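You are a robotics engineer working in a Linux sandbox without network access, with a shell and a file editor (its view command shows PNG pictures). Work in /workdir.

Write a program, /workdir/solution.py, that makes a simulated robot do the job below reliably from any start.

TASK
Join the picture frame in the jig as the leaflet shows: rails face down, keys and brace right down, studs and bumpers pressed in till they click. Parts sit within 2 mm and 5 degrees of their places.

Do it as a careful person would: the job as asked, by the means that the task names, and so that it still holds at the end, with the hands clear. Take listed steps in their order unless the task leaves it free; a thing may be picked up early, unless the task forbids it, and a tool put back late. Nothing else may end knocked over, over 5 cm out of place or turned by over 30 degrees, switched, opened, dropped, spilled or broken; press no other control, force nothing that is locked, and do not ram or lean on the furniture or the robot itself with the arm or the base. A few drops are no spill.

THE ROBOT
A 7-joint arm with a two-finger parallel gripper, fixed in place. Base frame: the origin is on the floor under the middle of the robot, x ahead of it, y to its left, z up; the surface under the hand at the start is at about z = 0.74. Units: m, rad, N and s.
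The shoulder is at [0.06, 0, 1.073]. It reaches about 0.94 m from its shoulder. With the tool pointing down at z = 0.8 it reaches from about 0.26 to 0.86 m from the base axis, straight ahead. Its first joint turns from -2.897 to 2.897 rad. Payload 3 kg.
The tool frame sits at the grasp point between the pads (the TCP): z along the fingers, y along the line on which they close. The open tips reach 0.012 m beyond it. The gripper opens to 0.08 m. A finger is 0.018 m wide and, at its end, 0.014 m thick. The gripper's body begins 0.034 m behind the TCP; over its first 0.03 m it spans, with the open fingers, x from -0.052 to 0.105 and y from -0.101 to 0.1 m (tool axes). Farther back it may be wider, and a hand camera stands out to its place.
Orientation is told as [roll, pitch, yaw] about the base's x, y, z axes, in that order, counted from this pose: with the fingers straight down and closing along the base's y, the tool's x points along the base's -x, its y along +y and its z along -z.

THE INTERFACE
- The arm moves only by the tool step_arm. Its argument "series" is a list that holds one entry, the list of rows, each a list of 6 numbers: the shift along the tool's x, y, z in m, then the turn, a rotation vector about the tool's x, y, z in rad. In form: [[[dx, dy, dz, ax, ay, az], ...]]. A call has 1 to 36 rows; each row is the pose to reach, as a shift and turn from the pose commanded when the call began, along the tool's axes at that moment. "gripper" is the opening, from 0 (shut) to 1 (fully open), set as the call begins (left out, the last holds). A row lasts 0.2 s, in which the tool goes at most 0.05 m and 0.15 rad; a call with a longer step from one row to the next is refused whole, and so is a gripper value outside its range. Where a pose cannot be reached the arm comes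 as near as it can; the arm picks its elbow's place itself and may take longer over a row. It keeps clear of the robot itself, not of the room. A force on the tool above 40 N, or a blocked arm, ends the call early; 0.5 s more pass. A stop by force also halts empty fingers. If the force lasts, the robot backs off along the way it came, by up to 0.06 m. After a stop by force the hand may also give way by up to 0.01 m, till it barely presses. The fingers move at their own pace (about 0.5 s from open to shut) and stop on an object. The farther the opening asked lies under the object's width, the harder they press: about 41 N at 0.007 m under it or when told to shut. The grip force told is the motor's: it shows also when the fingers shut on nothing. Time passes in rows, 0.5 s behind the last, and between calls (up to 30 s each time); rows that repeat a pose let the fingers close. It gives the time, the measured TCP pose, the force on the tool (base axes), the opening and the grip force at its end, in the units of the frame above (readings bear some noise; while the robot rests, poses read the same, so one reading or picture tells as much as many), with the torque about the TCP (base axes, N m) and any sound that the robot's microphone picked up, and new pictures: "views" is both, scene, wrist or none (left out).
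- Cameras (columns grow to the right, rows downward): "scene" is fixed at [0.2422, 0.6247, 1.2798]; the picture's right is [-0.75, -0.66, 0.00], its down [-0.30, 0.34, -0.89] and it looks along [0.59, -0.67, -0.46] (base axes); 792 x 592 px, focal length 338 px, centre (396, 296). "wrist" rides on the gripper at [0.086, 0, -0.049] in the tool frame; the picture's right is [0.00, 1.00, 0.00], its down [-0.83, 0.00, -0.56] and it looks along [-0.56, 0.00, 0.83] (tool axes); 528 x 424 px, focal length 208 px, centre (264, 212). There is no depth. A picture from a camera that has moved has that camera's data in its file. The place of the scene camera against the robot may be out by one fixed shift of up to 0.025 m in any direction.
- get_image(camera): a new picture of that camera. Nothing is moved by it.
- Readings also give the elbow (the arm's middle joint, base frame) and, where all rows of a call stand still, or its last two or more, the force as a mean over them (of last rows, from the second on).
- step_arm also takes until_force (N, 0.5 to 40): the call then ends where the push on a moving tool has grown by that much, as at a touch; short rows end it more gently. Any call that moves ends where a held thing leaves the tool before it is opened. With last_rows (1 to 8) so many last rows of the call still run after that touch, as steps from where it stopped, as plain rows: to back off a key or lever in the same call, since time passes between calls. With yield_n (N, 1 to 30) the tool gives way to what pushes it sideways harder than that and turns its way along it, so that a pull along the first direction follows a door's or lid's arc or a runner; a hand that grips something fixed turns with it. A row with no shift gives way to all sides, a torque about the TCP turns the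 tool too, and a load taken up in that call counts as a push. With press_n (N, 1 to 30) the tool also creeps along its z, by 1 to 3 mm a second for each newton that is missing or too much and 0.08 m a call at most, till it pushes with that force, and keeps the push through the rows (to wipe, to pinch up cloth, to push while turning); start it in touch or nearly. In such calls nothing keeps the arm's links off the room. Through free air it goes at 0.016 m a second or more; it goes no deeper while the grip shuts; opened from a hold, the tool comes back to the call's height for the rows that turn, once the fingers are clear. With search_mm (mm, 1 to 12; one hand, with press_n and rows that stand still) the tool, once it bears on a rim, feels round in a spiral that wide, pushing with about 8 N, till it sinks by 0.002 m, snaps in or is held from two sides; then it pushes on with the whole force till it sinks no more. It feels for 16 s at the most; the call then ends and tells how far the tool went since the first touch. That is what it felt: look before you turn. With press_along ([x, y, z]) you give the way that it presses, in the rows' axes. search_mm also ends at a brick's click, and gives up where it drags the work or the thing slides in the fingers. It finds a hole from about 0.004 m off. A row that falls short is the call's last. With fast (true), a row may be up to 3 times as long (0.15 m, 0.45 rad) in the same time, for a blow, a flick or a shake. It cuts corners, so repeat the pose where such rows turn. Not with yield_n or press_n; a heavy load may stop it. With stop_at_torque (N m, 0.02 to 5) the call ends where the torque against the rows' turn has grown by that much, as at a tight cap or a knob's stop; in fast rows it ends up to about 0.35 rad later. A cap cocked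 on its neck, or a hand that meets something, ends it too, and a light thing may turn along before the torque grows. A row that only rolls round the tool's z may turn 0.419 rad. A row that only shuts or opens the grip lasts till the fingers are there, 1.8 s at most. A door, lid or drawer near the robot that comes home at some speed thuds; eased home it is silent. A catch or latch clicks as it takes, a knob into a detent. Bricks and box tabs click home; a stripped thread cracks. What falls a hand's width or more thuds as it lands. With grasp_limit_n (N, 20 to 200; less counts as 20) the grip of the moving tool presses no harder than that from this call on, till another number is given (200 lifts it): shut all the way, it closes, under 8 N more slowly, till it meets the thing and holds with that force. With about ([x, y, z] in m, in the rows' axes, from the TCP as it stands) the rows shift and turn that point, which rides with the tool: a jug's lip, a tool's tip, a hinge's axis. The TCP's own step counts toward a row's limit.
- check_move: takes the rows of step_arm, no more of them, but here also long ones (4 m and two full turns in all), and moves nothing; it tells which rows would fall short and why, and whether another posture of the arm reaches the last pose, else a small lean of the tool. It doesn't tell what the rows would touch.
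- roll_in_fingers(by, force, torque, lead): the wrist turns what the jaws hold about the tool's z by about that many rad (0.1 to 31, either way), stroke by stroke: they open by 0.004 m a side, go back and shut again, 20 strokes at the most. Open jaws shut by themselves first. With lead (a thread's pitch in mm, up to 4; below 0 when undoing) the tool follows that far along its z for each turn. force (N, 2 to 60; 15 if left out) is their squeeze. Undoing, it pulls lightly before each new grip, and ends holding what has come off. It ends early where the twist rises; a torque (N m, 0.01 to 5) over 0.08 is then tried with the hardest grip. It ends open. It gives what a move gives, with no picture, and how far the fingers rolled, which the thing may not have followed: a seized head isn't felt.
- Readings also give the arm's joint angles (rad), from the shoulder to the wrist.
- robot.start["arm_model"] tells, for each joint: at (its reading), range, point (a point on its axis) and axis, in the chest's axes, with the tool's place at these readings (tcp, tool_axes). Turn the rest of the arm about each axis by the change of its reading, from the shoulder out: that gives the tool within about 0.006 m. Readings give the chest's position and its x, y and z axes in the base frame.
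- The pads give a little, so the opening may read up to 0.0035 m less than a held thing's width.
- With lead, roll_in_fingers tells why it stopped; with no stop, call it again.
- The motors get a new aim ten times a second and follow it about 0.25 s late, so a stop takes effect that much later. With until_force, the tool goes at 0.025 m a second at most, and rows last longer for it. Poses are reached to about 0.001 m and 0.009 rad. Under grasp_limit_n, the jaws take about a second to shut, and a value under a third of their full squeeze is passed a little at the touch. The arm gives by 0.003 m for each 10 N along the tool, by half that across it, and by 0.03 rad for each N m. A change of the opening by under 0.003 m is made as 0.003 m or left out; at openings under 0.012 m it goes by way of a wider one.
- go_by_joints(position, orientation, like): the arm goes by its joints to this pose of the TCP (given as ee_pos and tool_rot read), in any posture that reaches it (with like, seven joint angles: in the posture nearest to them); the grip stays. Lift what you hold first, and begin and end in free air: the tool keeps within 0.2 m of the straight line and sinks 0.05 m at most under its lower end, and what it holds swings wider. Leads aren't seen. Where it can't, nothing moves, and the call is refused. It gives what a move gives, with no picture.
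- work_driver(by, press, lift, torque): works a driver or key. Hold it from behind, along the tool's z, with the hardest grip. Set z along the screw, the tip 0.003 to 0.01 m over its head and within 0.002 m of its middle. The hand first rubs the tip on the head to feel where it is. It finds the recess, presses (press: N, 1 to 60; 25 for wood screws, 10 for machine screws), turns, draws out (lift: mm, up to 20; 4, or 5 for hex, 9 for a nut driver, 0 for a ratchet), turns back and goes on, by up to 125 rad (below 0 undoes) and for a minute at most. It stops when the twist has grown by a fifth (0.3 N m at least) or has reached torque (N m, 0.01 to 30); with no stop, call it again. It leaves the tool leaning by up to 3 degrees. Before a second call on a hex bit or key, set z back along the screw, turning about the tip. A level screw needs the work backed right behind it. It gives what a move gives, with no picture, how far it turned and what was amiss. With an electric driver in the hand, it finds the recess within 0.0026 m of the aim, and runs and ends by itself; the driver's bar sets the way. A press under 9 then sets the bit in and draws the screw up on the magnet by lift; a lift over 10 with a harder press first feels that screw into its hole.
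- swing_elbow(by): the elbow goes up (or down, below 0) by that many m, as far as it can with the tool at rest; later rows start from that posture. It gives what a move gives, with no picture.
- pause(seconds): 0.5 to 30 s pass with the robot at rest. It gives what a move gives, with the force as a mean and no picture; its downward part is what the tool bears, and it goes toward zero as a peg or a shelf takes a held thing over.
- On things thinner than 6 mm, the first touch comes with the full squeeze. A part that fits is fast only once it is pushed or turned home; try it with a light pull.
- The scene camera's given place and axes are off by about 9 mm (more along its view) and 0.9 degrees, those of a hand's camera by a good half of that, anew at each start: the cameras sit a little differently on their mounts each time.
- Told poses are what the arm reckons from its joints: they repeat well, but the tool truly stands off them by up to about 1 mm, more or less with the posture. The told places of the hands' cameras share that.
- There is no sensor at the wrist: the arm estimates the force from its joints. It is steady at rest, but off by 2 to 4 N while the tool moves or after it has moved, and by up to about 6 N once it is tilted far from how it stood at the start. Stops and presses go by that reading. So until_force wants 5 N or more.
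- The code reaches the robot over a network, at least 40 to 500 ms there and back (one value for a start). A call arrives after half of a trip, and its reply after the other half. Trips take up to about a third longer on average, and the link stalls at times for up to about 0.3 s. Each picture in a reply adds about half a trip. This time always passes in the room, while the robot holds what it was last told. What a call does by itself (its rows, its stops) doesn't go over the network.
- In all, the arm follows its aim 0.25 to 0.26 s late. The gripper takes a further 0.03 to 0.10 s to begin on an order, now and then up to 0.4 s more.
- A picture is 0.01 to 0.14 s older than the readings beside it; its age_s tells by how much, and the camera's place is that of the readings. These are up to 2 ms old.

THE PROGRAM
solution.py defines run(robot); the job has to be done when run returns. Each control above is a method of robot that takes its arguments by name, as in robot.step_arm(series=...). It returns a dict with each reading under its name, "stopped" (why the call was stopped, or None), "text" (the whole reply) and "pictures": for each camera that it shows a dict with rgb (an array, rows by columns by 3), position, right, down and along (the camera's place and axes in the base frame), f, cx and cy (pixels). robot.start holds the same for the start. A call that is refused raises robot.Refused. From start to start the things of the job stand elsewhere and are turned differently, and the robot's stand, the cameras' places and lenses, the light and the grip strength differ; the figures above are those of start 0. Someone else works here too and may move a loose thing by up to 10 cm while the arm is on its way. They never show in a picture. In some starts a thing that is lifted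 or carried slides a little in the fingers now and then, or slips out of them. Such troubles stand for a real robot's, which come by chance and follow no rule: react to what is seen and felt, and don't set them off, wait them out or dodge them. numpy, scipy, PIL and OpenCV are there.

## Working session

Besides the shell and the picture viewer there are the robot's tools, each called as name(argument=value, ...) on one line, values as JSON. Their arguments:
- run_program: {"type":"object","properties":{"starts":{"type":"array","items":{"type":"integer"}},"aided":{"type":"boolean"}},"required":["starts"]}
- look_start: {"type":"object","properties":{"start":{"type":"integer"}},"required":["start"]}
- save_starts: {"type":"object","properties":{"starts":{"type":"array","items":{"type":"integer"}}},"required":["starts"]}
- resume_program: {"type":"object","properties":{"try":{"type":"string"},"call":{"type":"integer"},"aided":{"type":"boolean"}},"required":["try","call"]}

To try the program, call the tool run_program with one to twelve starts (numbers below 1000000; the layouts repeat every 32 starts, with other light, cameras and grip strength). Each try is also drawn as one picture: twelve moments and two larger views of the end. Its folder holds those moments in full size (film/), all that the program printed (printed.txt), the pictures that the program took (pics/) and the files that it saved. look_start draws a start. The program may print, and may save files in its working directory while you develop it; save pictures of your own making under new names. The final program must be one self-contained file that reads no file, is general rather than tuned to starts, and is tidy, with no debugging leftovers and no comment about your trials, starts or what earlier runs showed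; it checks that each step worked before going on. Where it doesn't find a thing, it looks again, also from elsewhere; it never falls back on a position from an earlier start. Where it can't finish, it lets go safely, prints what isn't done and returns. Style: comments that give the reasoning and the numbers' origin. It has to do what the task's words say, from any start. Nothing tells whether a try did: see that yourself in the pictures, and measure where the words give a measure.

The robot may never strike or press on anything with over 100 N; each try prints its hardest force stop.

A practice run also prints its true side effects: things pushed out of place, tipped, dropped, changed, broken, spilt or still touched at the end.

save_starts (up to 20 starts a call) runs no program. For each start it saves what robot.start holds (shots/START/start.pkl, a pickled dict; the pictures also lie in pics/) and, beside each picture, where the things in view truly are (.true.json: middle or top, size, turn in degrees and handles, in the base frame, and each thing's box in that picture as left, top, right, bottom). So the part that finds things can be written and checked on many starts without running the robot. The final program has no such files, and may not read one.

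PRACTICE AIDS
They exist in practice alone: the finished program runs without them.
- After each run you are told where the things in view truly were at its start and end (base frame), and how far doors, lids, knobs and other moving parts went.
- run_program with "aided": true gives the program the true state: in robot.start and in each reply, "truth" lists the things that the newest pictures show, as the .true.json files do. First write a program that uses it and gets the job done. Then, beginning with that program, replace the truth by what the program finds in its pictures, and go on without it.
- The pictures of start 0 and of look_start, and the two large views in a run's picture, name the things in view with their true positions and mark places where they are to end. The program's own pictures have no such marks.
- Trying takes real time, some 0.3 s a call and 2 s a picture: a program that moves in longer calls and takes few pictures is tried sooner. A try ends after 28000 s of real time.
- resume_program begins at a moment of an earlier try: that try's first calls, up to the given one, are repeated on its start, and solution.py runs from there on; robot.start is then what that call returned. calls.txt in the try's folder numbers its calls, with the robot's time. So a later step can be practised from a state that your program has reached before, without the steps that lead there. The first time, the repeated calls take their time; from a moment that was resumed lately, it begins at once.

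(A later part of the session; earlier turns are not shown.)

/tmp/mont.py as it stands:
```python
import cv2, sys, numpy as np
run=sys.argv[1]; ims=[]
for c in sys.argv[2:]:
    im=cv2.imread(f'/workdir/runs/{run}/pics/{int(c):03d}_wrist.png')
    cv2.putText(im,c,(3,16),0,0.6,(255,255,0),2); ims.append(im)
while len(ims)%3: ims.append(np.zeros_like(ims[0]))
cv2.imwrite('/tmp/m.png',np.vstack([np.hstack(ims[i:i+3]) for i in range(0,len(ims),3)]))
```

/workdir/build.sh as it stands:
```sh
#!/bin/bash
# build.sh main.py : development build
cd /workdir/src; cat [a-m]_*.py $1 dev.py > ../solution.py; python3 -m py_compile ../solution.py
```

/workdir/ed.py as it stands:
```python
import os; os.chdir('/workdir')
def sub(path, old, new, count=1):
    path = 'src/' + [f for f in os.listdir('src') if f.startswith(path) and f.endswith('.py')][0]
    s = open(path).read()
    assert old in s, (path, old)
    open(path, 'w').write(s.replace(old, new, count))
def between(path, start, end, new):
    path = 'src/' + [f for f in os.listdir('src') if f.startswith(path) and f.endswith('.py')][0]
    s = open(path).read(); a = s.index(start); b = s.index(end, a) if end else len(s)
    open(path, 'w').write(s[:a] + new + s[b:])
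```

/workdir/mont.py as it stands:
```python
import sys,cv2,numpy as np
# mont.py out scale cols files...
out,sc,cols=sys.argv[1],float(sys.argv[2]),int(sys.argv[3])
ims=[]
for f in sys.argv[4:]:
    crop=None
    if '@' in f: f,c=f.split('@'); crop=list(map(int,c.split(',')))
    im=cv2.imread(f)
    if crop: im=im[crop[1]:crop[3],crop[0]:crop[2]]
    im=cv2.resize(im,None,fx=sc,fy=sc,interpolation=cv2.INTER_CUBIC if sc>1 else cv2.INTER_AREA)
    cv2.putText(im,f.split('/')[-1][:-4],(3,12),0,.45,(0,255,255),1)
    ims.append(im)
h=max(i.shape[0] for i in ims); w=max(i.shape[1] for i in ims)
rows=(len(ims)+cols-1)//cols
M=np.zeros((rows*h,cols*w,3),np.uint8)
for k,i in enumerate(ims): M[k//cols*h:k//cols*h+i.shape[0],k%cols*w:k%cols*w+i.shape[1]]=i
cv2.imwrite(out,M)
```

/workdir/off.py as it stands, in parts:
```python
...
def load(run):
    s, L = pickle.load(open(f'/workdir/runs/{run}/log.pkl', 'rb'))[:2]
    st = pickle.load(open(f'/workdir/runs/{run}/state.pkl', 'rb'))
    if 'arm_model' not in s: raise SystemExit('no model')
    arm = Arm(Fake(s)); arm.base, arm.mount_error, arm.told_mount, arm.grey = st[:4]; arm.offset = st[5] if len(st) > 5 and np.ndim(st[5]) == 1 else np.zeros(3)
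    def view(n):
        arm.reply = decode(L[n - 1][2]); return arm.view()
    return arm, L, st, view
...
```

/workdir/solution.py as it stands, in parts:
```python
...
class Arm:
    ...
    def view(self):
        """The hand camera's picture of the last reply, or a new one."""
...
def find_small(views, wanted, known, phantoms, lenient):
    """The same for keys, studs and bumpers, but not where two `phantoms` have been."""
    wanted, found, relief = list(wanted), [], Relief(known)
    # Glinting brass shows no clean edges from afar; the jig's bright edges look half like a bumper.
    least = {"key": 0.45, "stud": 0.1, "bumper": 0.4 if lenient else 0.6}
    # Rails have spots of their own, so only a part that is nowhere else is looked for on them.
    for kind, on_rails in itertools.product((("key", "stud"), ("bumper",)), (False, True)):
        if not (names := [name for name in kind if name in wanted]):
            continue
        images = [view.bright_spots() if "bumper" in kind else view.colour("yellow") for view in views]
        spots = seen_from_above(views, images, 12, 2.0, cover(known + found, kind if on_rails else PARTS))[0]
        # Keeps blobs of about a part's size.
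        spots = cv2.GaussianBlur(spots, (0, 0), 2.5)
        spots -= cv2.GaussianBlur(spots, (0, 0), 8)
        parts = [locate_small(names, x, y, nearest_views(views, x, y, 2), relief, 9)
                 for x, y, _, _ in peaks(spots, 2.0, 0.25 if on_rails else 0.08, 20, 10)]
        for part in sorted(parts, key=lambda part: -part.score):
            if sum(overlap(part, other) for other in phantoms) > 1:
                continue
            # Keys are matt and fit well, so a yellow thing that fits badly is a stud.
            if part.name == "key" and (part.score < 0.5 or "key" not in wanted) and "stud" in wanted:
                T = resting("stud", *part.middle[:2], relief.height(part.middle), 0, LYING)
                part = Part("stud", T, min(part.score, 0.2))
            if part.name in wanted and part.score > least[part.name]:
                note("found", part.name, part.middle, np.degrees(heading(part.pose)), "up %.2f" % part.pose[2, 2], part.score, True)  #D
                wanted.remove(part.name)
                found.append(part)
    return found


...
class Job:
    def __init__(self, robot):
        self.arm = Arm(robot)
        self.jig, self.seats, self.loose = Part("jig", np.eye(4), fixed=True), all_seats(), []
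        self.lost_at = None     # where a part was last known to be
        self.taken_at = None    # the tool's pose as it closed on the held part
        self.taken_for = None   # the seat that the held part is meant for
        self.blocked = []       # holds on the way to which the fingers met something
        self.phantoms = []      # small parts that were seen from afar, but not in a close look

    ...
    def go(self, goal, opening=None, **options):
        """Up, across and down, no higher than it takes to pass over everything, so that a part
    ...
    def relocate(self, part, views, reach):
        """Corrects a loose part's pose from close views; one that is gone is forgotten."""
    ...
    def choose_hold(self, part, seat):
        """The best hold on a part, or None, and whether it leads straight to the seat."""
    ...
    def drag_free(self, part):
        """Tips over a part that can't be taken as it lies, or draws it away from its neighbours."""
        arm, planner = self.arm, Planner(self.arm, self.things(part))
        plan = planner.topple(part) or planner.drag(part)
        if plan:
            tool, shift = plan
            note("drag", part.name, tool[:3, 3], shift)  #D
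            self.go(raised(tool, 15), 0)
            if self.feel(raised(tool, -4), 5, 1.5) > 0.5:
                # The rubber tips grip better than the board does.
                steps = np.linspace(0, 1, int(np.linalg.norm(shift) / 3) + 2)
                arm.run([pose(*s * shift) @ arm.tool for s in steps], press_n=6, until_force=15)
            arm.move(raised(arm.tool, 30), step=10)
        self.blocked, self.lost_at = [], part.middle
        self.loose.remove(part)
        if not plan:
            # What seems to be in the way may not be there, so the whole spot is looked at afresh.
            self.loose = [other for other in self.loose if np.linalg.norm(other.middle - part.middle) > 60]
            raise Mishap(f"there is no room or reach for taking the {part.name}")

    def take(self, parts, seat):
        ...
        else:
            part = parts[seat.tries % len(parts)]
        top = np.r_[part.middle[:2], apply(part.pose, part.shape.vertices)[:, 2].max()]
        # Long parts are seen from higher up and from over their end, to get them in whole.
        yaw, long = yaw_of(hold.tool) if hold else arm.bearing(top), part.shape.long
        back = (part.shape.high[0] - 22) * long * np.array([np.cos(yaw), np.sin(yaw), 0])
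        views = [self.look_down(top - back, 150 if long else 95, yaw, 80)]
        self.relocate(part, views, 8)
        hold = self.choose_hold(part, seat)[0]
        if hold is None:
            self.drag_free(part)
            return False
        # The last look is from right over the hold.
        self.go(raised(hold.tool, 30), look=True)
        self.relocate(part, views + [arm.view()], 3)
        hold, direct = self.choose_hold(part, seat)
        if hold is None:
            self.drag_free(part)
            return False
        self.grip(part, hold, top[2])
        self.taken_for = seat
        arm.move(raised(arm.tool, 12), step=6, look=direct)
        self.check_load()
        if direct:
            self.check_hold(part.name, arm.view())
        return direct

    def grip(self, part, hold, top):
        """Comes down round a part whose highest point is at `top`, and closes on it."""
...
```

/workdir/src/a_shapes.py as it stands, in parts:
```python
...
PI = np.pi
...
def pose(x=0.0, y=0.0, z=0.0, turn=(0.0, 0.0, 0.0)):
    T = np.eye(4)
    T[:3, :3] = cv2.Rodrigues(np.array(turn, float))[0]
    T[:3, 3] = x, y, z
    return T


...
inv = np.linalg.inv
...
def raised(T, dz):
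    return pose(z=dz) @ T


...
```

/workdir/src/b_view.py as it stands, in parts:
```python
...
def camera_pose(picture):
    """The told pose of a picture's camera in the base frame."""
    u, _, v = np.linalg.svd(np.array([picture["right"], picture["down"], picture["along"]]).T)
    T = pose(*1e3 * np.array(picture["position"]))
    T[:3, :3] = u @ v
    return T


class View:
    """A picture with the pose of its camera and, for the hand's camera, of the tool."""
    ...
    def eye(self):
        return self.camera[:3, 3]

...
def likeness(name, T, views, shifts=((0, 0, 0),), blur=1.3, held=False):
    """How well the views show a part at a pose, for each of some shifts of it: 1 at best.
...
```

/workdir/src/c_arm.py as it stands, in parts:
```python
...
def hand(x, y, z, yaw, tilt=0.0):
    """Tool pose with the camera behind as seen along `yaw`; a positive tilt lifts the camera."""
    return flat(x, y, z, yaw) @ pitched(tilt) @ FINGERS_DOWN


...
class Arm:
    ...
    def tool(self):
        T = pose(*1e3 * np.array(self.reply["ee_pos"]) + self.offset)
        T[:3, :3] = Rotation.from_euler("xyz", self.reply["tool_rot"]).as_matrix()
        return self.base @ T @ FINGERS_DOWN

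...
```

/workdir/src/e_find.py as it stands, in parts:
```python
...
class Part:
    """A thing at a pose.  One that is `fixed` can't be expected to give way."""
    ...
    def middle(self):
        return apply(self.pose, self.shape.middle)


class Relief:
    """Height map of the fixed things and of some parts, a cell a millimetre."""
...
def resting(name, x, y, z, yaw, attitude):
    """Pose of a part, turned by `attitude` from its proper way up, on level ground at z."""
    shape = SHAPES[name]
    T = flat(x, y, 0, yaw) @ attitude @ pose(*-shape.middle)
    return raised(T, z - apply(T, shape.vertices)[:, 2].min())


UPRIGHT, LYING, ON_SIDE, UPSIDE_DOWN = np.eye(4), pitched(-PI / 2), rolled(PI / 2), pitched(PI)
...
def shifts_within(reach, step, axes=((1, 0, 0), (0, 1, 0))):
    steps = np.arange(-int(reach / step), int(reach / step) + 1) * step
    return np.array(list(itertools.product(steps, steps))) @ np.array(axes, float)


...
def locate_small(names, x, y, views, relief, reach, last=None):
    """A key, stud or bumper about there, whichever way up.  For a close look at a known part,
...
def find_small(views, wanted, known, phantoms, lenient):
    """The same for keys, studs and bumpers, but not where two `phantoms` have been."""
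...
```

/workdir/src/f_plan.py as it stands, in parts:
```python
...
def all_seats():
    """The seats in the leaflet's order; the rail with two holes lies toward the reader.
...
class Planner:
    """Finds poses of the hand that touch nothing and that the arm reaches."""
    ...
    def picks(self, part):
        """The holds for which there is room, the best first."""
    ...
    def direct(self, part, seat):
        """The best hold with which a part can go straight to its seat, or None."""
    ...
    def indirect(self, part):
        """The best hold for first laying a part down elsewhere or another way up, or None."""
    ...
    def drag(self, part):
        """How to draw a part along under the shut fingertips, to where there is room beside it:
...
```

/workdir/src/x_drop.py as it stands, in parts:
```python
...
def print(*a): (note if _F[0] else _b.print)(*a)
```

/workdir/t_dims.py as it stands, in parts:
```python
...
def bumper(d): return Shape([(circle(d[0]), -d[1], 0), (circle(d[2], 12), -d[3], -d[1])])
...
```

```bash
cd /workdir && sed -n 1,235p src/c_arm.py
```

```text
# ---------------------------------------------------------------- the arm

FINGERS_DOWN = np.diag([-1.0, 1.0, -1.0, 1.0])
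TIP = 12.0          # the fingertips lie this far beyond the TCP
# The last joint's range, less a margin, as the hand's heading off the arm's own direction.
YAW_RANGE = (-1.9, 3.5)
STRETCH = 713.0     # shoulder to wrist; the arm is straight at 719


class Mishap(Exception):
    """A step went wrong in a way that calls for a new look and another try."""


def hand(x, y, z, yaw, tilt=0.0):
    """Tool pose with the camera behind as seen along `yaw`; a positive tilt lifts the camera."""
    return flat(x, y, z, yaw) @ pitched(tilt) @ FINGERS_DOWN


def yaw_of(tool):
    return np.arctan2(-tool[0, 1], tool[1, 1])


class Arm:
    """The robot's controls in the working frame."""

    def __init__(self, robot):
        self.robot, self.reply = robot, robot.start
        self.base = np.eye(4)
        self.grey = None
        self.model = {key: np.array(value) for key, value in robot.start["arm_model"].items()}
        self.chest = pose(*1e3 * np.array(robot.start["chest position"]))
        self.chest[:3, :3] = np.array(robot.start["chest axes"]).T
        # How the camera sits against its told pose, and the TCP against its told place.
        self.mount_error, self.offset = np.eye(4), np.zeros(3)
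        self.told_mount = inv(self.tool) @ camera_pose(robot.start["pictures"]["wrist"])
        self.load = None        # the held part's shape and its pose in the tool's frame
        self.clicked = False

    @property
    def tool(self):
        T = pose(*1e3 * np.array(self.reply["ee_pos"]) + self.offset)
        T[:3, :3] = Rotation.from_euler("xyz", self.reply["tool_rot"]).as_matrix()
        return self.base @ T @ FINGERS_DOWN

    @property
    def shoulder(self):
        return apply(self.base @ self.chest, 1e3 * self.model["point"][0])

    @property
    def opening(self):
        return 1e3 * self.reply["grip_width"]

    @property
    def stopped(self):
        return self.reply["stopped"] or ""

    @property
    def mount(self):
        return self.told_mount @ self.mount_error

    def view(self):
        """The hand camera's picture of the last reply, or a new one."""
        pictures = self.reply.get("pictures") or self.robot.get_image(camera="wrist")["pictures"]
        camera = self.base @ camera_pose(pictures["wrist"]) @ self.mount_error
        view = View(pictures["wrist"], camera, camera @ inv(self.mount), self.opening, self.grey)
        if self.load:
            view.load = self.load[0], view.tool @ self.load[1]
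        return view

    def bearing(self, point):
        x, y = np.subtract(point[:2], self.shoulder[:2])
        return np.arctan2(y, x)

    def wrist_yaw(self, tool):
        """The hand's heading off the arm's direction, cut in the middle of what it can't reach."""
        return wrap(yaw_of(tool) - self.bearing(tool[:3, 3]), np.mean(YAW_RANGE) - PI)

    def stretch(self, tool):
        """Shoulder to wrist, which the arm's model puts 207 behind the TCP and 88 off its axis."""
        way = self.shoulder - apply(tool, (0, 0, -207))
        along = way @ tool[:3, 2]
        return np.hypot(along, np.sqrt(way @ way - along ** 2) - 88)

    def joints_for(self, tool):
        """Joint angles that reach a pose with the elbow straight up, or None."""
        goal, model = inv(self.base @ self.chest) @ tool, self.model
        rest = pose(*1e3 * model["tcp"])
        rest[:3, :3] = model["tool_axes"].T
        x, y = goal[:2, 3] - 1e3 * model["point"][0, :2]
        # Damped Newton steps from a middling posture; 300 mm count like a radian.
        q = np.array([np.arctan2(y, x), 0.6, 0, 1.7, 0, 1.1, -self.wrist_yaw(tool)])
        for _ in range(25):
            T, lines = np.eye(4), []
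            for angle, point, axis in zip(q - model["at"], 1e3 * model["point"], model["axis"]):
                lines.append((apply(T, point), T[:3, :3] @ axis))
                T = T @ pose(*point, angle * axis) @ pose(*-point)
            T = T @ rest
            error = np.r_[(goal - T)[:3, 3] / 300, twist(goal @ inv(T))[3:]]
            if np.linalg.norm(error) < 2e-3:
                low, high = model["range"].T
                return q if np.all((q > low + 0.12) & (q < high - 0.12)) else None
            points, axes = np.array(lines).transpose(1, 0, 2)
            J = np.c_[np.cross(axes, T[:3, 3] - points) / 300, axes].T
            J[:, 2] = 0
            step = J.T @ np.linalg.solve(J @ J.T + 1e-4 * np.eye(6), error)
            q += step * min(1, 0.4 / np.abs(step).max())
        return None

    def reaches(self, tool):
        """Within reach and, if tilted, clear of the straight wrist, where the arm follows badly."""
        q = self.joints_for(tool) if self.stretch(tool) < STRETCH else None
        return q is not None and (q[5] > 0.25 or tool[2, 2] < -0.98)

    def elbow_astray(self):
        """Straight moves let the elbow wander off, till joints run out."""
        return abs(self.reply["joint angles"][2]) > 0.35

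    def raise_elbow(self):
        """Sets the elbow straight up.  If that is refused, the arm goes on as it is."""
        tool, q = self.tool, self.joints_for(self.tool)
        if q is None or not self.elbow_astray():
            return
        tool = inv(self.base) @ tool @ FINGERS_DOWN
        try:
            self.reply = self.robot.go_by_joints(
                position=(tool[:3, 3] / 1e3).tolist(), like=q.tolist(),
                orientation=Rotation.from_matrix(tool[:3, :3]).as_euler("xyz").tolist())
            note("  elbow", q, self.reply["joint angles"], self.stopped)  #D
        except self.robot.Refused:
            pass

    def run(self, poses, opening=None, look=False, **options):
        """Goes through poses, one a row.  Rows count from the measured pose, which takes out
        the arm's standing error."""
        if opening is not None:
            options["gripper"] = float(np.clip(opening / 80, 0, 1))
        start = inv(self.tool)
        rows = [(twist(start @ T) * (1e-3, 1e-3, 1e-3, 1, 1, 1)).tolist() for T in poses]
        try:
            self.reply = self.robot.step_arm(series=[rows], views="wrist" if look else "none", **options)
        except self.robot.Refused as refusal:
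            raise Mishap(f"a move was refused: {refusal}") from refusal
        self.clicked |= any(word in str(self.reply.get("heard")) for word in ("snap", "click"))
        note("  run", len(rows), twist(poses[-1])[:3], "->", twist(self.tool)[:3], self.reply["contact_force"], round(self.opening, 1), {k: v for k, v in options.items() if k != "press_along"}, self.stopped[:50], [(k, v) for k, v in self.reply.items() if k not in STD and not k.startswith("stop")])  #D

    def line(self, start, goal, step, turn=0.13):
        """Poses from start to goal, turning the hand the way round that its joint allows.
        A row may go 50 mm and 0.15 rad at most."""
        way = goal[:3, 3] - start[:3, 3]
        yaw = (self.wrist_yaw(goal) - self.wrist_yaw(start)
               + wrap(self.bearing(goal[:3, 3]) - self.bearing(start[:3, 3])))
        lean = twist(inv(flat(0, 0, 0, yaw) @ start) @ goal)[3:]
        count = int(max(np.linalg.norm(way) / step, (abs(yaw) + np.linalg.norm(lean)) / turn)) + 1
        poses = []
        for s in np.arange(1, count + 1) / count:
            T = flat(0, 0, 0, s * yaw) @ start @ pose(turn=s * lean)
            T[:3, 3] = start[:3, 3] + s * way
            poses.append(T)
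        return poses

    def move(self, *goals, step=40.0, rest=0, look=False, **options):
        """Moves straight from goal to goal, `step` mm a row.  False if it was stopped."""
        poses = [self.tool]
        for goal in goals:
            poses += self.line(poses[-1], goal, step)
        # A picture may be 0.14 s older than the readings: the arm has to be at rest by then.
        poses = poses[1:] + poses[-1:] * max(rest, 2 * look)
        while poses:
            # Calls are cut so that no row turns by more than half a turn from their start.
            turned = np.cumsum([np.linalg.norm(twist(inv(a) @ b)[3:])
                                for a, b in zip([self.tool] + poses, poses[:36])])
            count = int(np.sum(turned < 3.0))
            self.run(poses[:count], look=look and count == len(poses), **options)
            poses = poses[count:]
            if self.stopped:
                return False
        return True

    def travel(self, goal, height, **options):
        """Goes to a pose by way of a safe height of the TCP."""
        here = self.tool
        way = [raised(T, height - T[2, 3]) for T in (here, goal) if T[2, 3] < height - 1]
        return self.move(*way, goal, **options)

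    def camera_at(self, x, y, z, yaw, tilt=0.0):
        """Tool pose that puts the camera at a point, or as near to it as the arm reaches."""
        tool = hand(0, 0, 0, yaw, tilt)
        tool[:3, 3] = (x, y, z) - (tool @ self.mount)[:3, 3]
        bearing = self.bearing(tool[:3, 3])
        for _ in range(100):
            if self.stretch(tool) > STRETCH - 12:
                tool = pose(-5 * np.cos(bearing), -5 * np.sin(bearing)) @ tool
        return tool
```

```bash
cd /workdir && grep -n -E "bumper|MISHAP" runs/032_start124/notes.txt | cut -c1-200 | tail -30; grep -n -B12 -A25 "MISHAP" runs/032_start124/notes.txt | cut -c1-200 | head -70; cat runs/031_start124/pics/334_wrist.json; python3 -c "
import pickle;print(sorted(pickle.load(open('runs/032_start124/ck.pkl','rb'))))"
```

```text
83:#18 found bumper [-223.35 -170.16    1.05] -0.00 up 1.00 0.90 True
84:#18 found bumper [-266.46 -158.87    1.09] 0.00 up 1.00 0.80 True
98:#20 MISHAP the bottom rail is not where it was 
126:#26 MISHAP there is no room or reach for taking the bottom rail 
692:#290 hold bumper direct [-0.  0.  3.] yaw 19.43 tilt 0.00 open 31.78 cost 0.81
695:#291 relocate bumper [-223.35 -170.16    1.05] -> bumper [-223.08 -170.19    1.02] 0.00 up 1.000 0.85
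696:#291 hold bumper direct [-0. -0.  3.] yaw 19.45 tilt 0.00 open 31.78 cost 0.81
699:#292 relocate bumper [-223.08 -170.19    1.02] -> bumper [-223.05 -170.15    0.6 ] -0.00 up 1.000 0.88
700:#292 hold bumper direct [0. 0. 3.] yaw 19.46 tilt 0.00 open 31.78 cost 0.81
708:#297 in hand bumper 1.00 [-0.  0. -0.] [ 0. -0. -0.] []
714:#298 in hand bumper 1.00 [ 0.  0. -0.] [ 0. -0. -0.] []
724:#303 left bumper -0.37 [-0.06 -0.06] []
736:#310 SEATED bumper [-0.79  0.01 -0.3 ] [-0. -0. -0.] 0.90
738:#310 hold bumper direct [-0.  0.  3.] yaw 16.05 tilt 0.00 open 31.78 cost 0.80
741:#311 relocate bumper [-266.46 -158.87    1.09] -> bumper [-265.98 -159.17    1.04] 0.00 up 1.000 0.92
742:#311 hold bumper direct [-0.  0.  3.] yaw 16.08 tilt 0.00 open 31.78 cost 0.80
745:#312 relocate bumper [-265.98 -159.17    1.04] -> bumper [-265.9  -159.09    0.66] -0.00 up 1.000 0.90
746:#312 hold bumper direct [0. 0. 3.] yaw 16.09 tilt 0.00 open 31.78 cost 0.80
754:#317 in hand bumper 1.00 [ 0. -0.  0.] [ 0. -0.  0.] []
760:#318 in hand bumper 1.00 [ 0.  0. -0.] [-0. -0.  0.] []
770:#323 left bumper -0.04 [-0.13  0.12] []
782:#330 SEATED bumper [-0.74  0.08 -0.25] [-0. -0. -0.] 0.92
801:#332 SEATED bumper [-0.66  0.37 -0.11] [-0. -0. -0.] 0.92
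803:#332 SEATED bumper [-0.62  0.18 -0.09] [-0.  0. -0.] 0.92
86-#18 hold bottom rail direct [70. -0.  1.] yaw 116.18 tilt 3.64 open 41.00 cost 3.67
87-#19   run 26 [-435.76  -16.83  120.06] -> [-435.63  -16.99  119.93] [0.40 -0.10 -0.10] 79.90 {'gripper': 1.0}  []
88-#19   fit pla 0.72 1.0, pla 0.72 1.0, pla 0.71 1.0, pla 0.71 1.0,
89-#19   fit pla 0.73 1.0, pla 0.62 1.0, pla 0.72 1.0, pla 0.67 1.0,
90-#19   holes [1.54 2.05]
91-#19 relocate bottom rail [-451.18  -19.95    8.65] -> bottom rail [-451.48  -20.11    8.17] 67.24 up 0.992 0.72
92-#19 hold bottom rail direct [70. -0.  1.] yaw 116.45 tilt 3.24 open 41.00 cost 3.34
93-#20   run 6 [-480.01  -84.63   45.61] -> [-480.37  -84.72   46.14] [0.60 0.10 0.50] 79.90 {}  []
94-#20   fit pla 0.28 1.0, pla 0.28 1.0, pla 0.22 1.0, pla 0.22 1.0,
95-#20   fit pla 0.22 1.0, pla 0.22 1.0, pla 0.28 1.0, pla 0.22 1.0,
96-#20   holes [ 1.54  2.05 -0.02]
97-#20 relocate bottom rail [-451.48  -20.11    8.17] -> bottom rail [-451.51  -20.09    8.11] 67.23 up 0.992 0.28
98:#20 MISHAP the bottom rail is not where it was 
99-#20 checkpoint
100-#21   run 1 [-480.37  -84.72   80.  ] -> [-480.47  -85.24   78.94] [0.30 0.00 0.40] 79.90 {}  []
101-#22   run 17 [-300.  -60.  150.] -> [-299.72  -60.47  150.95] [0.50 0.10 -0.50] 79.90 {}  []
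102-#23   run 10 [-419.36  -67.53  192.88] -> [-419.91  -68.95  192.12] [1.60 0.90 0.00] 79.90 {'gripper': 1.0}  []
103-#24   run 4 [-362.87  -31.84  192.88] -> [-362.32  -31.38  192.8 ] [1.40 0.90 0.60] 79.90 {'gripper': 1.0}  []
104-#24   fit pla 0.86 1.0, pla 0.86 1.0, pla 0.86 1.0, pla 0.67 1.0,
105-#24 refresh plain rail [-323.52   20.34   10.19] [-323.35   20.22   10.16] 0.86
106-#24   fit bot 0.80 1.0, bot 0.80 1.0, bot 0.80 1.0, bot 0.80 1.0,
107-#24   fit bot 0.23 1.0, bot 0.23 1.0, bot 0.23 1.0, bot 0.23 1.0,
108-#24   fit bot 0.43 0.2, bot 0.44 0.2, bot 0.32 0.4, bot 0.46 0.5,
109-#24   fit bot 0.25 1.0, bot 0.28 1.0, bot 0.28 1.0, bot 0.28 1.0,
110-#24   fit bot 0.59 -0.5, bot 0.59 -0.5, bot 0.59 -0.5, bot 0.46 0.5,
111-#24   fit bot -0.04 1.0, bot -0.04 1.0, bot -0.08 1.0, bot -0.07 1.0,
112-#24   fit bot -0.10 1.0, bot -0.06 1.0, bot -0.05 1.0, bot -0.06 1.0,
113-#24   fit bot -0.08 1.0, bot -0.08 1.0, bot -0.08 1.0, bot -0.05 1.0,
114-#24   fit bot 0.04 1.0, bot 0.04 1.0, bot 0.04 1.0, bot 0.03 1.0,
115-#24 found bottom rail [-514.54   41.6     1.27] 67.99 up 1.00 0.80 True
116-#24 hold bottom rail indirect [-67.03   2.83  20.44] yaw -62.76 tilt -13.79 open 36.00 cost 16.79
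117-#25   run 7 [-469.    -41.22  103.72] -> [-468.73  -41.42  103.68] [1.40 1.00 0.20] 79.90 {'gripper': 1.0}  []
118-#25   fit pla 0.79 1.0, pla 0.79 1.0, pla 0.79 1.0, pla 0.79 1.0,
119-#25   holes [1.42 0.86]
120-#25 relocate bottom rail [-514.54   41.6     1.27] -> bottom rail [-514.42   41.13    1.14] 67.99 up 1.000 0.79
121-#25 hold bottom rail indirect [-67.03   2.83  20.44] yaw -62.78 tilt -13.74 open 36.00 cost 16.75
122-#26   run 6 [-537.33  -25.09   44.14] -> [-538.09  -24.22   44.72] [-0.90 1.60 0.70] 79.90 {}  []
123-#26   fit pla 0.83 1.0, pla 0.83 1.0, pla 0.83 1.0, pla 0.83 1.0,
124-#26   holes [1.45 0.86 0.76 0.52]
125-#26 relocate bottom rail [-514.42   41.13    1.14] -> bottom rail [-514.45   41.21    0.92] 67.92 up 1.000 0.83
126:#26 MISHAP there is no room or reach for taking the bottom rail 
127-#26 checkpoint
128-#27   run 1 [-538.09  -24.22   80.  ] -> [-537.35  -25.02   79.62] [-0.40 -0.20 -0.20] 79.90 {}  []
129-#28   run 10 [-430.52  -73.61  192.88] -> [-431.3   -74.38  193.8 ] [0.70 1.10 0.50] 79.90 {'gripper': 1.0}  []
130-#29   run 4 [-378.24  -41.05  192.88] -> [-378.8   -40.34  192.18] [0.70 0.80 -0.60] 79.90 {'gripper': 1.0}  []
131-#29   fit bot 0.78 1.0, bot 0.78 1.0, bot 0.78 1.0, bot 0.77 1.0,
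132-#29   fit bot 0.78 1.0, bot 0.78 1.0, bot 0.78 1.0, bot 0.69 -0.6,
133-#29   fit bot 0.31 1.0, bot 0.31 1.0, bot 0.29 1.0, bot 0.30 1.0,
134-#29   fit bot 0.48 -0.4, bot 0.49 -0.4, bot 0.45 -0.5, bot 0.50 0.4,
135-#29   fit bot 0.21 1.0, bot 0.22 1.0, bot 0.21 1.0, bot 0.21 1.0,
136-#29   fit bot 0.50 0.4, bot 0.50 0.4, bot 0.37 0.4, bot 0.50 0.4,
137-#29   fit bot 0.04 1.0, bot 0.04 1.0, bot -0.00 1.0, bot -0.02 1.0,
138-#29   fit bot 0.00 1.0, bot 0.00 1.0, bot -0.00 1.0, bot -0.01 1.0,
139-#29   fit bot -0.03 1.0, bot 0.01 1.0, bot -0.00 1.0, bot 0.00 1.0,
140-#29   fit bot 0.04 1.0, bot 0.04 1.0, bot 0.05 1.0, bot 0.03 1.0,
141-#29 found bottom rail [-514.61   41.45    1.22] 68.01 up 1.00 0.78 True
142-#29 hold bottom rail indirect [-67.03   2.83  20.44] yaw -62.75 tilt -13.76 open 36.00 cost 16.79
143-#30   run 7 [-469.06  -41.35  103.72] -> [-469.01  -41.28  103.48] [0.40 1.60 -1.10] 79.90 {'gripper': 1.0}  []
144-#30   fit pla 0.78 1.0, pla 0.78 1.0, pla 0.78 1.0, pla 0.78 1.0,
145-#30   holes [1.38 1.11]
146-#30 relocate bottom rail [-514.61   41.45    1.22] -> bottom rail [-514.57   41.17    1.22] 68.00 up 1.000 0.78
147-#30 hold bottom rail indirect [-67.03   2.83  20.44] yaw -62.78 tilt -13.74 open 36.00 cost 16.77
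148-#31   run 6 [-537.48  -25.05   44.22] -> [-536.89  -25.14   45.42] [-0.50 0.90 -0.80] 79.90 {}  []
149-#31   fit pla 0.81 1.0, pla 0.81 1.0, pla 0.81 1.0, pla 0.81 1.0,
150-#31   holes [1.35 1.09 0.76 0.57]
151-#31 relocate bottom rail [-514.57   41.17    1.22] -> bottom rail [-514.44   40.93    1.32] 67.99 up 1.000 0.81
{"position": [0.1703, 0.575, 0.8473], "right": [-1.0, 0.0054, 0.0045], "down": [0.0071, 0.8251, 0.5648], "along": [-0.0007, 0.5648, -0.8252], "f": 207.9, "cx": 264.0, "cy": 212.0, "age_s": 0.028}[18, 20, 26, 36, 64, 82, 101, 119, 140, 158, 179, 199, 224, 231, 259, 266, 290, 310, 330]
```

```bash
cd /workdir && cat > t_flip.py <<'E'
from off import *
import json
arm, L, st, _ = load('032_start124')
def pv(n, opening=80.0, run='031_start124'):
    p = json.load(open(f'/workdir/runs/{run}/pics/{n:03d}_wrist.json'))
    p['rgb'] = cv2.imread(f'/workdir/runs/{run}/pics/{n:03d}_wrist.png')[..., ::-1]
    camera = arm.base @ camera_pose(p) @ arm.mount_error
    return View(p, camera, camera @ inv(arm.mount), opening, arm.grey)
if __name__ == '__main__':
    rel = Relief([])
    parts = find_small([pv(332), pv(333)], ['bumper'], [Part('jig', np.eye(4))] + [Part(s.name, s.pose) for s in all_seats()[:12]], [], False)
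    p = parts[0]; x, y, _ = p.middle
    a = locate_small(['bumper'], x, y, [pv(334)], rel, 8, p); print(a.middle, a.pose[2, 2], a.score)
    a.seen_close = True
    b = locate_small(['bumper'], *a.middle[:2], [pv(334), pv(336)], rel, 3, a); print(b.middle, b.pose[2, 2], b.score)
    for n in (334, 336):
        print(n, [likeness('bumper', resting('bumper', *a.middle[:2], -9, 0, A), [pv(n)], shifts_within(1, .5)).max().round(2) for A in (UPRIGHT, UPSIDE_DOWN)])
    for n in (314, 315, 341, 342):
        v = pv(n, 16.0); held = inv(hand(0, 0, 0, 0)) @ pose(z=-3)
        sh = np.arange(-6, 12, 0.5)[:, None] * v.tool[:3, 2]
        flip = pose(z=-20.6, turn=(PI, 0, 0))
        print(n, [likeness('bumper', v.tool @ held @ F, [v], sh, held=True).max().round(2) for F in (np.eye(4), flip)], [likeness('bumper', v.tool @ held @ F, [v], held=True).max().round(2) for F in (np.eye(4), flip)])
    # recovery
    things = [Part('jig', np.eye(4), fixed=True)] + [Part(s.name, s.pose, fixed=True) for s in all_seats()[:12]]
    for ns in ([362, 363], [364, 366, 367, 368, 370, 371]):
        for q in find_small([pv(n) for n in ns], ['bumper'], things, [], False): print(ns, q.middle, q.pose[2, 2], q.score)
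    seat = all_seats()[12]
    for T in (resting('bumper', 62, -71.5, 33, 0, UPSIDE_DOWN), raised(seat.pose, 8)):
        part = Part('bumper', T); pl = Planner(arm, things)
        print(len(pl.picks(part)), pl.direct(part, seat), pl.indirect(part), pl.drag(part) is not None)
E
python3 t_flip.py 2>&1 | tail -40; python3 /tmp/mont.py 031_start124 372 373 374 375 376 377 378 379 380
```

```text
#0   fit bum 0.46 0.6, bum 0.46 -0.0, bum 0.41 -0.0, bum 0.45 -0.0, bum 0.42 -0.0, bum 0.44 -0.0,
#0   fit bum 0.37 0.6, bum 0.38 0.0, bum 0.27 -0.0, bum 0.43 0.6, bum 0.38 0.0, bum 0.34 -0.0,
#0   fit bum 0.49 0.6, bum 0.39 0.0, bum 0.41 0.0, bum 0.35 0.0, bum 0.28 -0.0, bum 0.37 0.0,
#0 found bumper [-321.38 -171.93    1.3 ] -0.00 up 1.00 0.79 True
#0   fit bum 0.79 -1.0, bum 0.70 1.0, bum 0.56 0.6, bum 0.48 0.6, bum 0.53 0.7, bum 0.49 0.6,
[-321.3067352  -172.23978416    1.37874291] -0.9999998780526207 0.79283454251187
#0   fit bum 0.74 -1.0, bum 0.74 -1.0, bum 0.72 1.0, bum 0.54 0.7, bum 0.47 0.5, bum 0.47 0.5,
[-321.55126414 -172.34663984    1.46824367] -0.9999996780477233 0.7433835118318942
334 [np.float64(0.66), np.float64(0.79)]
336 [np.float64(0.84), np.float64(0.83)]
314 [np.float64(0.43), np.float64(0.3)] [np.float64(0.28), np.float64(0.26)]
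315 [np.float64(0.38), np.float64(0.21)] [np.float64(0.16), np.float64(0.17)]
341 [np.float64(0.48), np.float64(0.56)] [np.float64(0.17), np.float64(0.35)]
342 [np.float64(0.4), np.float64(0.62)] [np.float64(0.08), np.float64(0.28)]
#0   fit bum 0.40 -0.0, bum 0.40 0.6, bum 0.56 0.6, bum 0.44 -0.0, bum 0.30 0.0, bum 0.27 -0.0,
#0   fit bum 0.50 0.6, bum 0.42 0.0, bum 0.36 0.6, bum 0.45 -0.0, bum 0.38 0.0, bum 0.42 -0.0,
#0   fit bum 0.25 -0.0, bum 0.10 -0.0, bum 0.23 0.0, bum 0.16 -0.0, bum 0.18 0.0, bum 0.23 0.0,
#0   fit bum 0.47 0.0, bum 0.37 0.0, bum 0.35 -0.0, bum 0.38 0.0, bum 0.65 0.6, bum 0.62 -0.0,
#0   fit bum 0.29 0.6, bum 0.32 0.6, bum 0.23 0.6, bum 0.27 -1.0, bum 0.29 0.5, bum 0.32 -1.0,
#0   fit bum 0.30 0.6, bum 0.29 0.6, bum 0.28 0.6, bum 0.19 -0.0, bum 0.31 0.6, bum 0.25 0.0,
#0   fit bum 0.38 -0.0, bum 0.40 0.7, bum 0.35 0.6, bum 0.32 -0.0, bum 0.33 0.6, bum 0.28 -0.0,
#0   fit bum 0.49 0.6, bum 0.43 1.0, bum 0.49 0.6, bum 0.39 0.6, bum 0.42 0.6, bum 0.38 -0.0,
#0   fit bum 0.39 -0.0, bum 0.28 1.0, bum 0.29 0.0, bum 0.36 -0.0, bum 0.32 -0.0, bum 0.35 0.6,
#0   fit bum 0.20 0.6, bum 0.43 0.0, bum 0.23 0.6, bum 0.38 -0.0, bum 0.24 -0.0, bum 0.18 0.0,
#0 found bumper [246.89 233.47   0.82] -72.06 up 0.56 0.65 True
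[362, 363] [246.88641678 233.4701885    0.81521396] 0.5598723901341696 0.6542975211426788
#0   fit bum 0.37 0.6, bum 0.38 0.6, bum 0.28 0.0, bum 0.27 -0.0, bum 0.30 1.0, bum 0.26 -0.0,
#0   fit bum 0.64 0.6, bum 0.47 0.0, bum 0.39 0.0, bum 0.48 0.6, bum 0.46 0.6, bum 0.46 0.6,
#0   fit bum 0.33 0.6, bum 0.28 0.6, bum 0.26 0.5, bum 0.35 0.6, bum 0.31 0.6, bum 0.30 0.6,
#0   fit bum 0.36 0.6, bum 0.37 0.6, bum 0.43 0.6, bum 0.41 0.6, bum 0.39 0.6, bum 0.32 0.6,
#0   fit bum 0.28 0.6, bum 0.35 0.6, bum 0.39 0.5, bum 0.40 0.6, bum 0.37 0.5, bum 0.36 0.6,
#0   fit bum 0.31 0.6, bum 0.34 0.7, bum 0.36 0.6, bum 0.34 -0.0, bum 0.36 0.0, bum 0.36 0.6,
#0   fit bum 0.50 0.5, bum 0.36 0.6, bum 0.36 0.7, bum 0.38 0.6, bum 0.36 0.7, bum 0.36 0.5,
#0   fit bum 0.23 0.6, bum 0.29 -0.0, bum 0.30 -0.0, bum 0.20 0.5, bum 0.21 0.6, bum 0.18 0.0,
#0   fit bum 0.22 0.6, bum 0.28 0.5, bum 0.24 0.6, bum 0.21 0.7, bum 0.16 0.6, bum 0.23 0.6,
#0   fit bum 0.28 -0.0, bum 0.25 -0.0, bum 0.32 0.6, bum 0.24 0.0, bum 0.21 -0.0, bum 0.20 0.0,
#0 found bumper [ -53.82 -100.21   20.28] 162.11 up 0.56 0.64 True
[364, 366, 367, 368, 370, 371] [ -53.82011643 -100.21375472   20.27865236] 0.5597868492190254 0.6357132820209602
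243 None <off.Hold object at 0x7f7adf829d50> True
258 <off.Hold object at 0x7f7adf817750> <off.Hold object at 0x7f7adf817450> True
```

View /tmp/m.png

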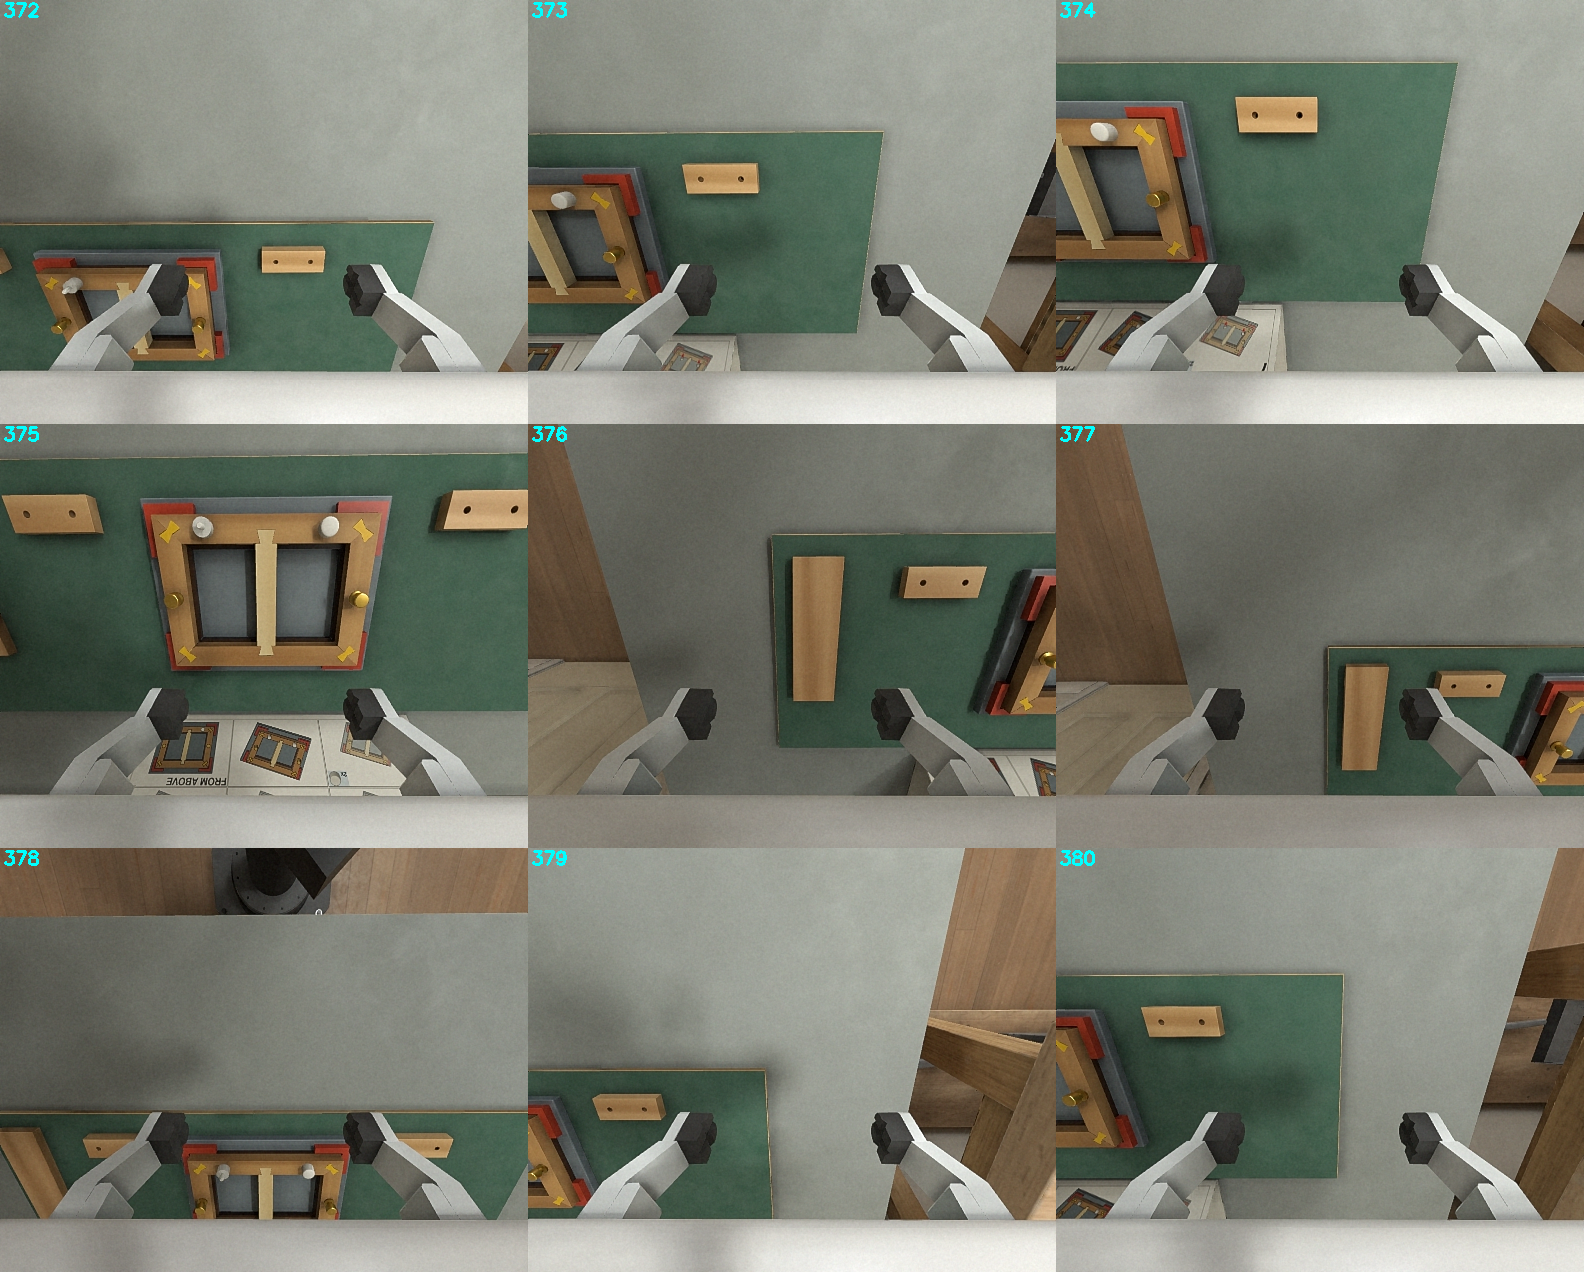

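```bash
cd /workdir && cp -r src src_bak_v1 && python3 - <<'E'
from ed import *
sub('e_', '''    # Glinting brass shows no clean edges from afar; the jig's bright edges look half like a bumper.
    least = {"key": 0.45, "stud": 0.1, "bumper": 0.4 if lenient else 0.6}
    # Rails have spots of their own, so only a part that is nowhere else is looked for on them.
    for kind, on_rails in itertools.product((("key", "stud"), ("bumper",)), (False, True)):
        if not (names := [name for name in kind if name in wanted]):
''', '''    # The least score for each kind.  Glinting brass shows no clean edges from afar.  Bright edges
    # look half like a bumper, up to 0.65, so clear bumpers are looked for before doubtful ones.
    rounds = ({"key": 0.45, "stud": 0.1}, {"bumper": 0.7}, {"bumper": 0.4 if lenient else 0.6})
    # Rails have spots of their own, so only a part that is nowhere else is looked for on them.
    for kind, on_rails in itertools.product(rounds, (False, True)):
        if not (names := [name for name in kind if name in wanted]):
''')
sub('e_', 'part.score > least[part.name]:', 'part.score > kind[part.name]:')
sub('g_', '''        hold = self.choose_hold(part, seat)[0]
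        if hold is None:
            self.drag_free(part)
            return False
        # The last look is from right over the hold.
        self.go(raised(hold.tool, 30), look=True)
        self.relocate(part, views + [arm.view()], 3)
        hold, direct = self.choose_hold(part, seat)
        if hold is None:
''', '''        hold, direct = self.choose_hold(part, seat)
        # The last look is from right over the hold.  A pin that points at the camera hardly shows,
        # so if that look says that the part is another way up, one more has to bear it out.
        while hold and len(views) < 4:
            upright = part.pose[2, 2]
            self.go(raised(hold.tool, 30), look=True)
            views.append(arm.view())
            self.relocate(part, views, 3)
            hold, direct = self.choose_hold(part, seat)
            if not part.shape.round or abs(part.pose[2, 2] - upright) < 0.3:
                break
        if hold is None:
''')
sub('g_', '''            self.loose = [other for other in self.loose if np.linalg.norm(other.middle - part.middle) > 60]
''', '''            self.loose = [other for other in self.loose if np.linalg.norm(other.middle - part.middle) > 60]
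            self.phantoms += [part] * (not part.shape.long)
''')
sub('g_', "# small parts that were seen from afar, but not in a close look", "# small parts that were seen from afar, but were not there to be taken")
E
./build.sh && sed -i 's/^    # recovery/    note = lambda *a: None/' t_flip.py && python3 t_flip.py 2>&1 | grep -v "fit bum" | tail -12
cat > res31.py <<'E'
import pickle, sys, subprocess, numpy as np
call, lost = int(sys.argv[1]), eval(sys.argv[2])
subprocess.run(['/workdir/build.sh'])
run = '032_start124'
d = pickle.loads(pickle.load(open(f'/workdir/runs/{run}/ck.pkl', 'rb'))[310])
d['loose'] = []; d['lost_at'] = np.array(lost, float)
s = pickle.load(open(f'/workdir/runs/{run}/log.pkl', 'rb'))[0]
keep = {k: s[k] for k in ('arm_model', 'chest position', 'chest axes')}
keep['pictures'] = {c: {**p, 'rgb': p['rgb'][:2, :2]} for c, p in s['pictures'].items()}
open('/workdir/solution.py', 'a').write(f'\nRESUME = _pickle.loads({pickle.dumps((call, pickle.dumps(d), keep))!r})\n')
E
python3 res31.py 320 "(62,-71.5,33)"
```

```text
334 [np.float64(0.66), np.float64(0.79)]
336 [np.float64(0.84), np.float64(0.83)]
314 [np.float64(0.43), np.float64(0.3)] [np.float64(0.28), np.float64(0.26)]
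315 [np.float64(0.38), np.float64(0.21)] [np.float64(0.16), np.float64(0.17)]
341 [np.float64(0.48), np.float64(0.56)] [np.float64(0.17), np.float64(0.35)]
342 [np.float64(0.4), np.float64(0.62)] [np.float64(0.08), np.float64(0.28)]
#0 found bumper [ 61.46 -71.83  43.25] -0.00 up 1.00 0.79 True
[362, 363] [ 61.46305202 -71.8323652   43.25328229] 0.999999996179651 0.7894357666100463
#0 found bumper [ -53.82 -100.21   20.28] 162.11 up 0.56 0.64 True
[364, 366, 367, 368, 370, 371] [ -53.82011643 -100.21375472   20.27865236] 0.5597868492190254 0.6357132820209602
243 None <off.Hold object at 0x7fe287b89d50> True
258 <off.Hold object at 0x7fe287b73ad0> <off.Hold object at 0x7fe287b737d0> True
```

resume_program(try="031_start124", call=320, aided=false)

```text
start 124: the program ran to its end; ended at 750 s after 40 calls; force stops 0; side effects: none; picture: runs/033_start124/film.png
truly, at the start (base frame, m): bottom rail middle [0.185, 0.784, 0.758], turned 22.0 degrees; plain rail middle [0.303, 0.722, 0.759], turned 45.0 degrees; short rail middle [0.423, 0.708, 0.759], turned 80.0 degrees; short rail middle [0.706, 0.39, 0.759], turned 45.0 degrees; dovetail key middle [0.725, 0.138, 0.768], turned -45.0 degrees; dovetail key middle [0.76, 0.174, 0.768], turned -45.0 degrees; dovetail key middle [0.795, 0.209, 0.768], turned -45.0 degrees; dovetail key middle [0.831, 0.244, 0.768], turned -45.0 degrees; pine brace middle [0.771, 0.326, 0.756], turned -45.0 degrees; hanging stud middle [0.5, 0.215, 0.748], turned 161.0 degrees; rubber bumper middle [0.219, 0.553, 0.75], turned -60.0 degrees; hanging stud middle [0.64, 0.104, 0.748], turned 60.0 degrees; rubber bumper middle [0.242, 0.515, 0.75], turned 174.0 degrees; corner jig middle [0.52, 0.478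, 0.759], turned -45.0 degrees; green work board middle [0.534, 0.492, 0.751], turned -45.0 degrees
truly, at the end (base frame, m): bottom rail middle [0.471, 0.429, 0.771], turned -45.0 degrees; plain rail middle [0.568, 0.527, 0.771], turned 135.0 degrees; short rail middle [0.449, 0.548, 0.771], turned -135.0 degrees; short rail middle [0.59, 0.408, 0.771], turned 45.0 degrees; dovetail key middle [0.401, 0.499, 0.775], turned -91.0 degrees; dovetail key middle [0.541, 0.359, 0.775], turned -1.0 degrees; dovetail key middle [0.498, 0.597, 0.775], turned 2.0 degrees; dovetail key middle [0.638, 0.457, 0.775], turned -92.0 degrees; pine brace middle [0.519, 0.478, 0.775], turned -45.0 degrees; hanging stud middle [0.447, 0.55, 0.786], turned 127.0 degrees; rubber bumper middle [0.513, 0.383, 0.784], turned 71.0 degrees; hanging stud middle [0.591, 0.406, 0.786], turned 15.0 degrees; rubber bumper middle [0.425, 0.471, 0.784], turned 159.0 degrees; corner jig middle [0.52, 0.478, 0.759], turned -45.0 degrees; green work board middle [0.534, 0.492, 0.751], turned -45.0 degrees; joining leaflet middle [0.715, 0.694, 0.873], turned -45.0 degrees
```

```bash
cd /workdir && grep -E "relocate|hold |MISHAP|found|lay down|SEATED bumper" runs/033_start124/notes.txt | cut -c1-170 | head -30; ./build.sh
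```

```text
#322 found bumper [ 61.64 -71.67  43.24] -0.00 up 1.00 0.85 True
#322 hold bumper direct [-0. -0.  3.] yaw 19.73 tilt 0.00 open 31.98 cost 0.81
#323 relocate bumper [ 61.64 -71.67  43.24] -> bumper [ 61.73 -71.94  43.43] 180.00 up -1.000 0.78
#323 hold bumper indirect [ 6.72 -0.   15.03] yaw 34.84 tilt -29.79 open 31.90 cost 2.25
#324 relocate bumper [ 61.73 -71.94  43.43] -> bumper [ 61.8  -71.93  43.73] 180.00 up -1.000 0.70
#324 hold bumper indirect [ 6.71 -0.   15.03] yaw 34.84 tilt -29.79 open 31.91 cost 2.25
#329 lay down bumper True [256.14 -20.    16.15] -69.27 49.27
#334 hold bumper direct [-5.1   0.    4.99] yaw 109.44 tilt 49.85 open 32.00 cost 1.48
#336 relocate bumper [250. -20.   9.] -> bumper [251.55 -19.25   9.12] -173.11 up -0.001 0.76
#336 hold bumper direct [-5.1   0.    4.99] yaw 111.30 tilt 49.85 open 32.00 cost 1.48
#337 relocate bumper [251.55 -19.25   9.12] -> bumper [251.43 -19.36   9.11] -175.77 up -0.001 0.81
#337 hold bumper direct [-5.1   0.    4.99] yaw 109.97 tilt 49.85 open 32.00 cost 1.48
#343 SEATED bumper [ 0.24 -2.55  0.02] [-0.  0. -0.] 0.09
#357 SEATED bumper [-0.46  0.03 -0.25] [-0. -0.  0.] 0.93
#359 SEATED bumper [-0.21  0.03 -0.11] [-0. -0. -0.] 0.94
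#359 SEATED bumper [-0.58  0.23 -0.07] [-0.  0. -0.] 0.92
```

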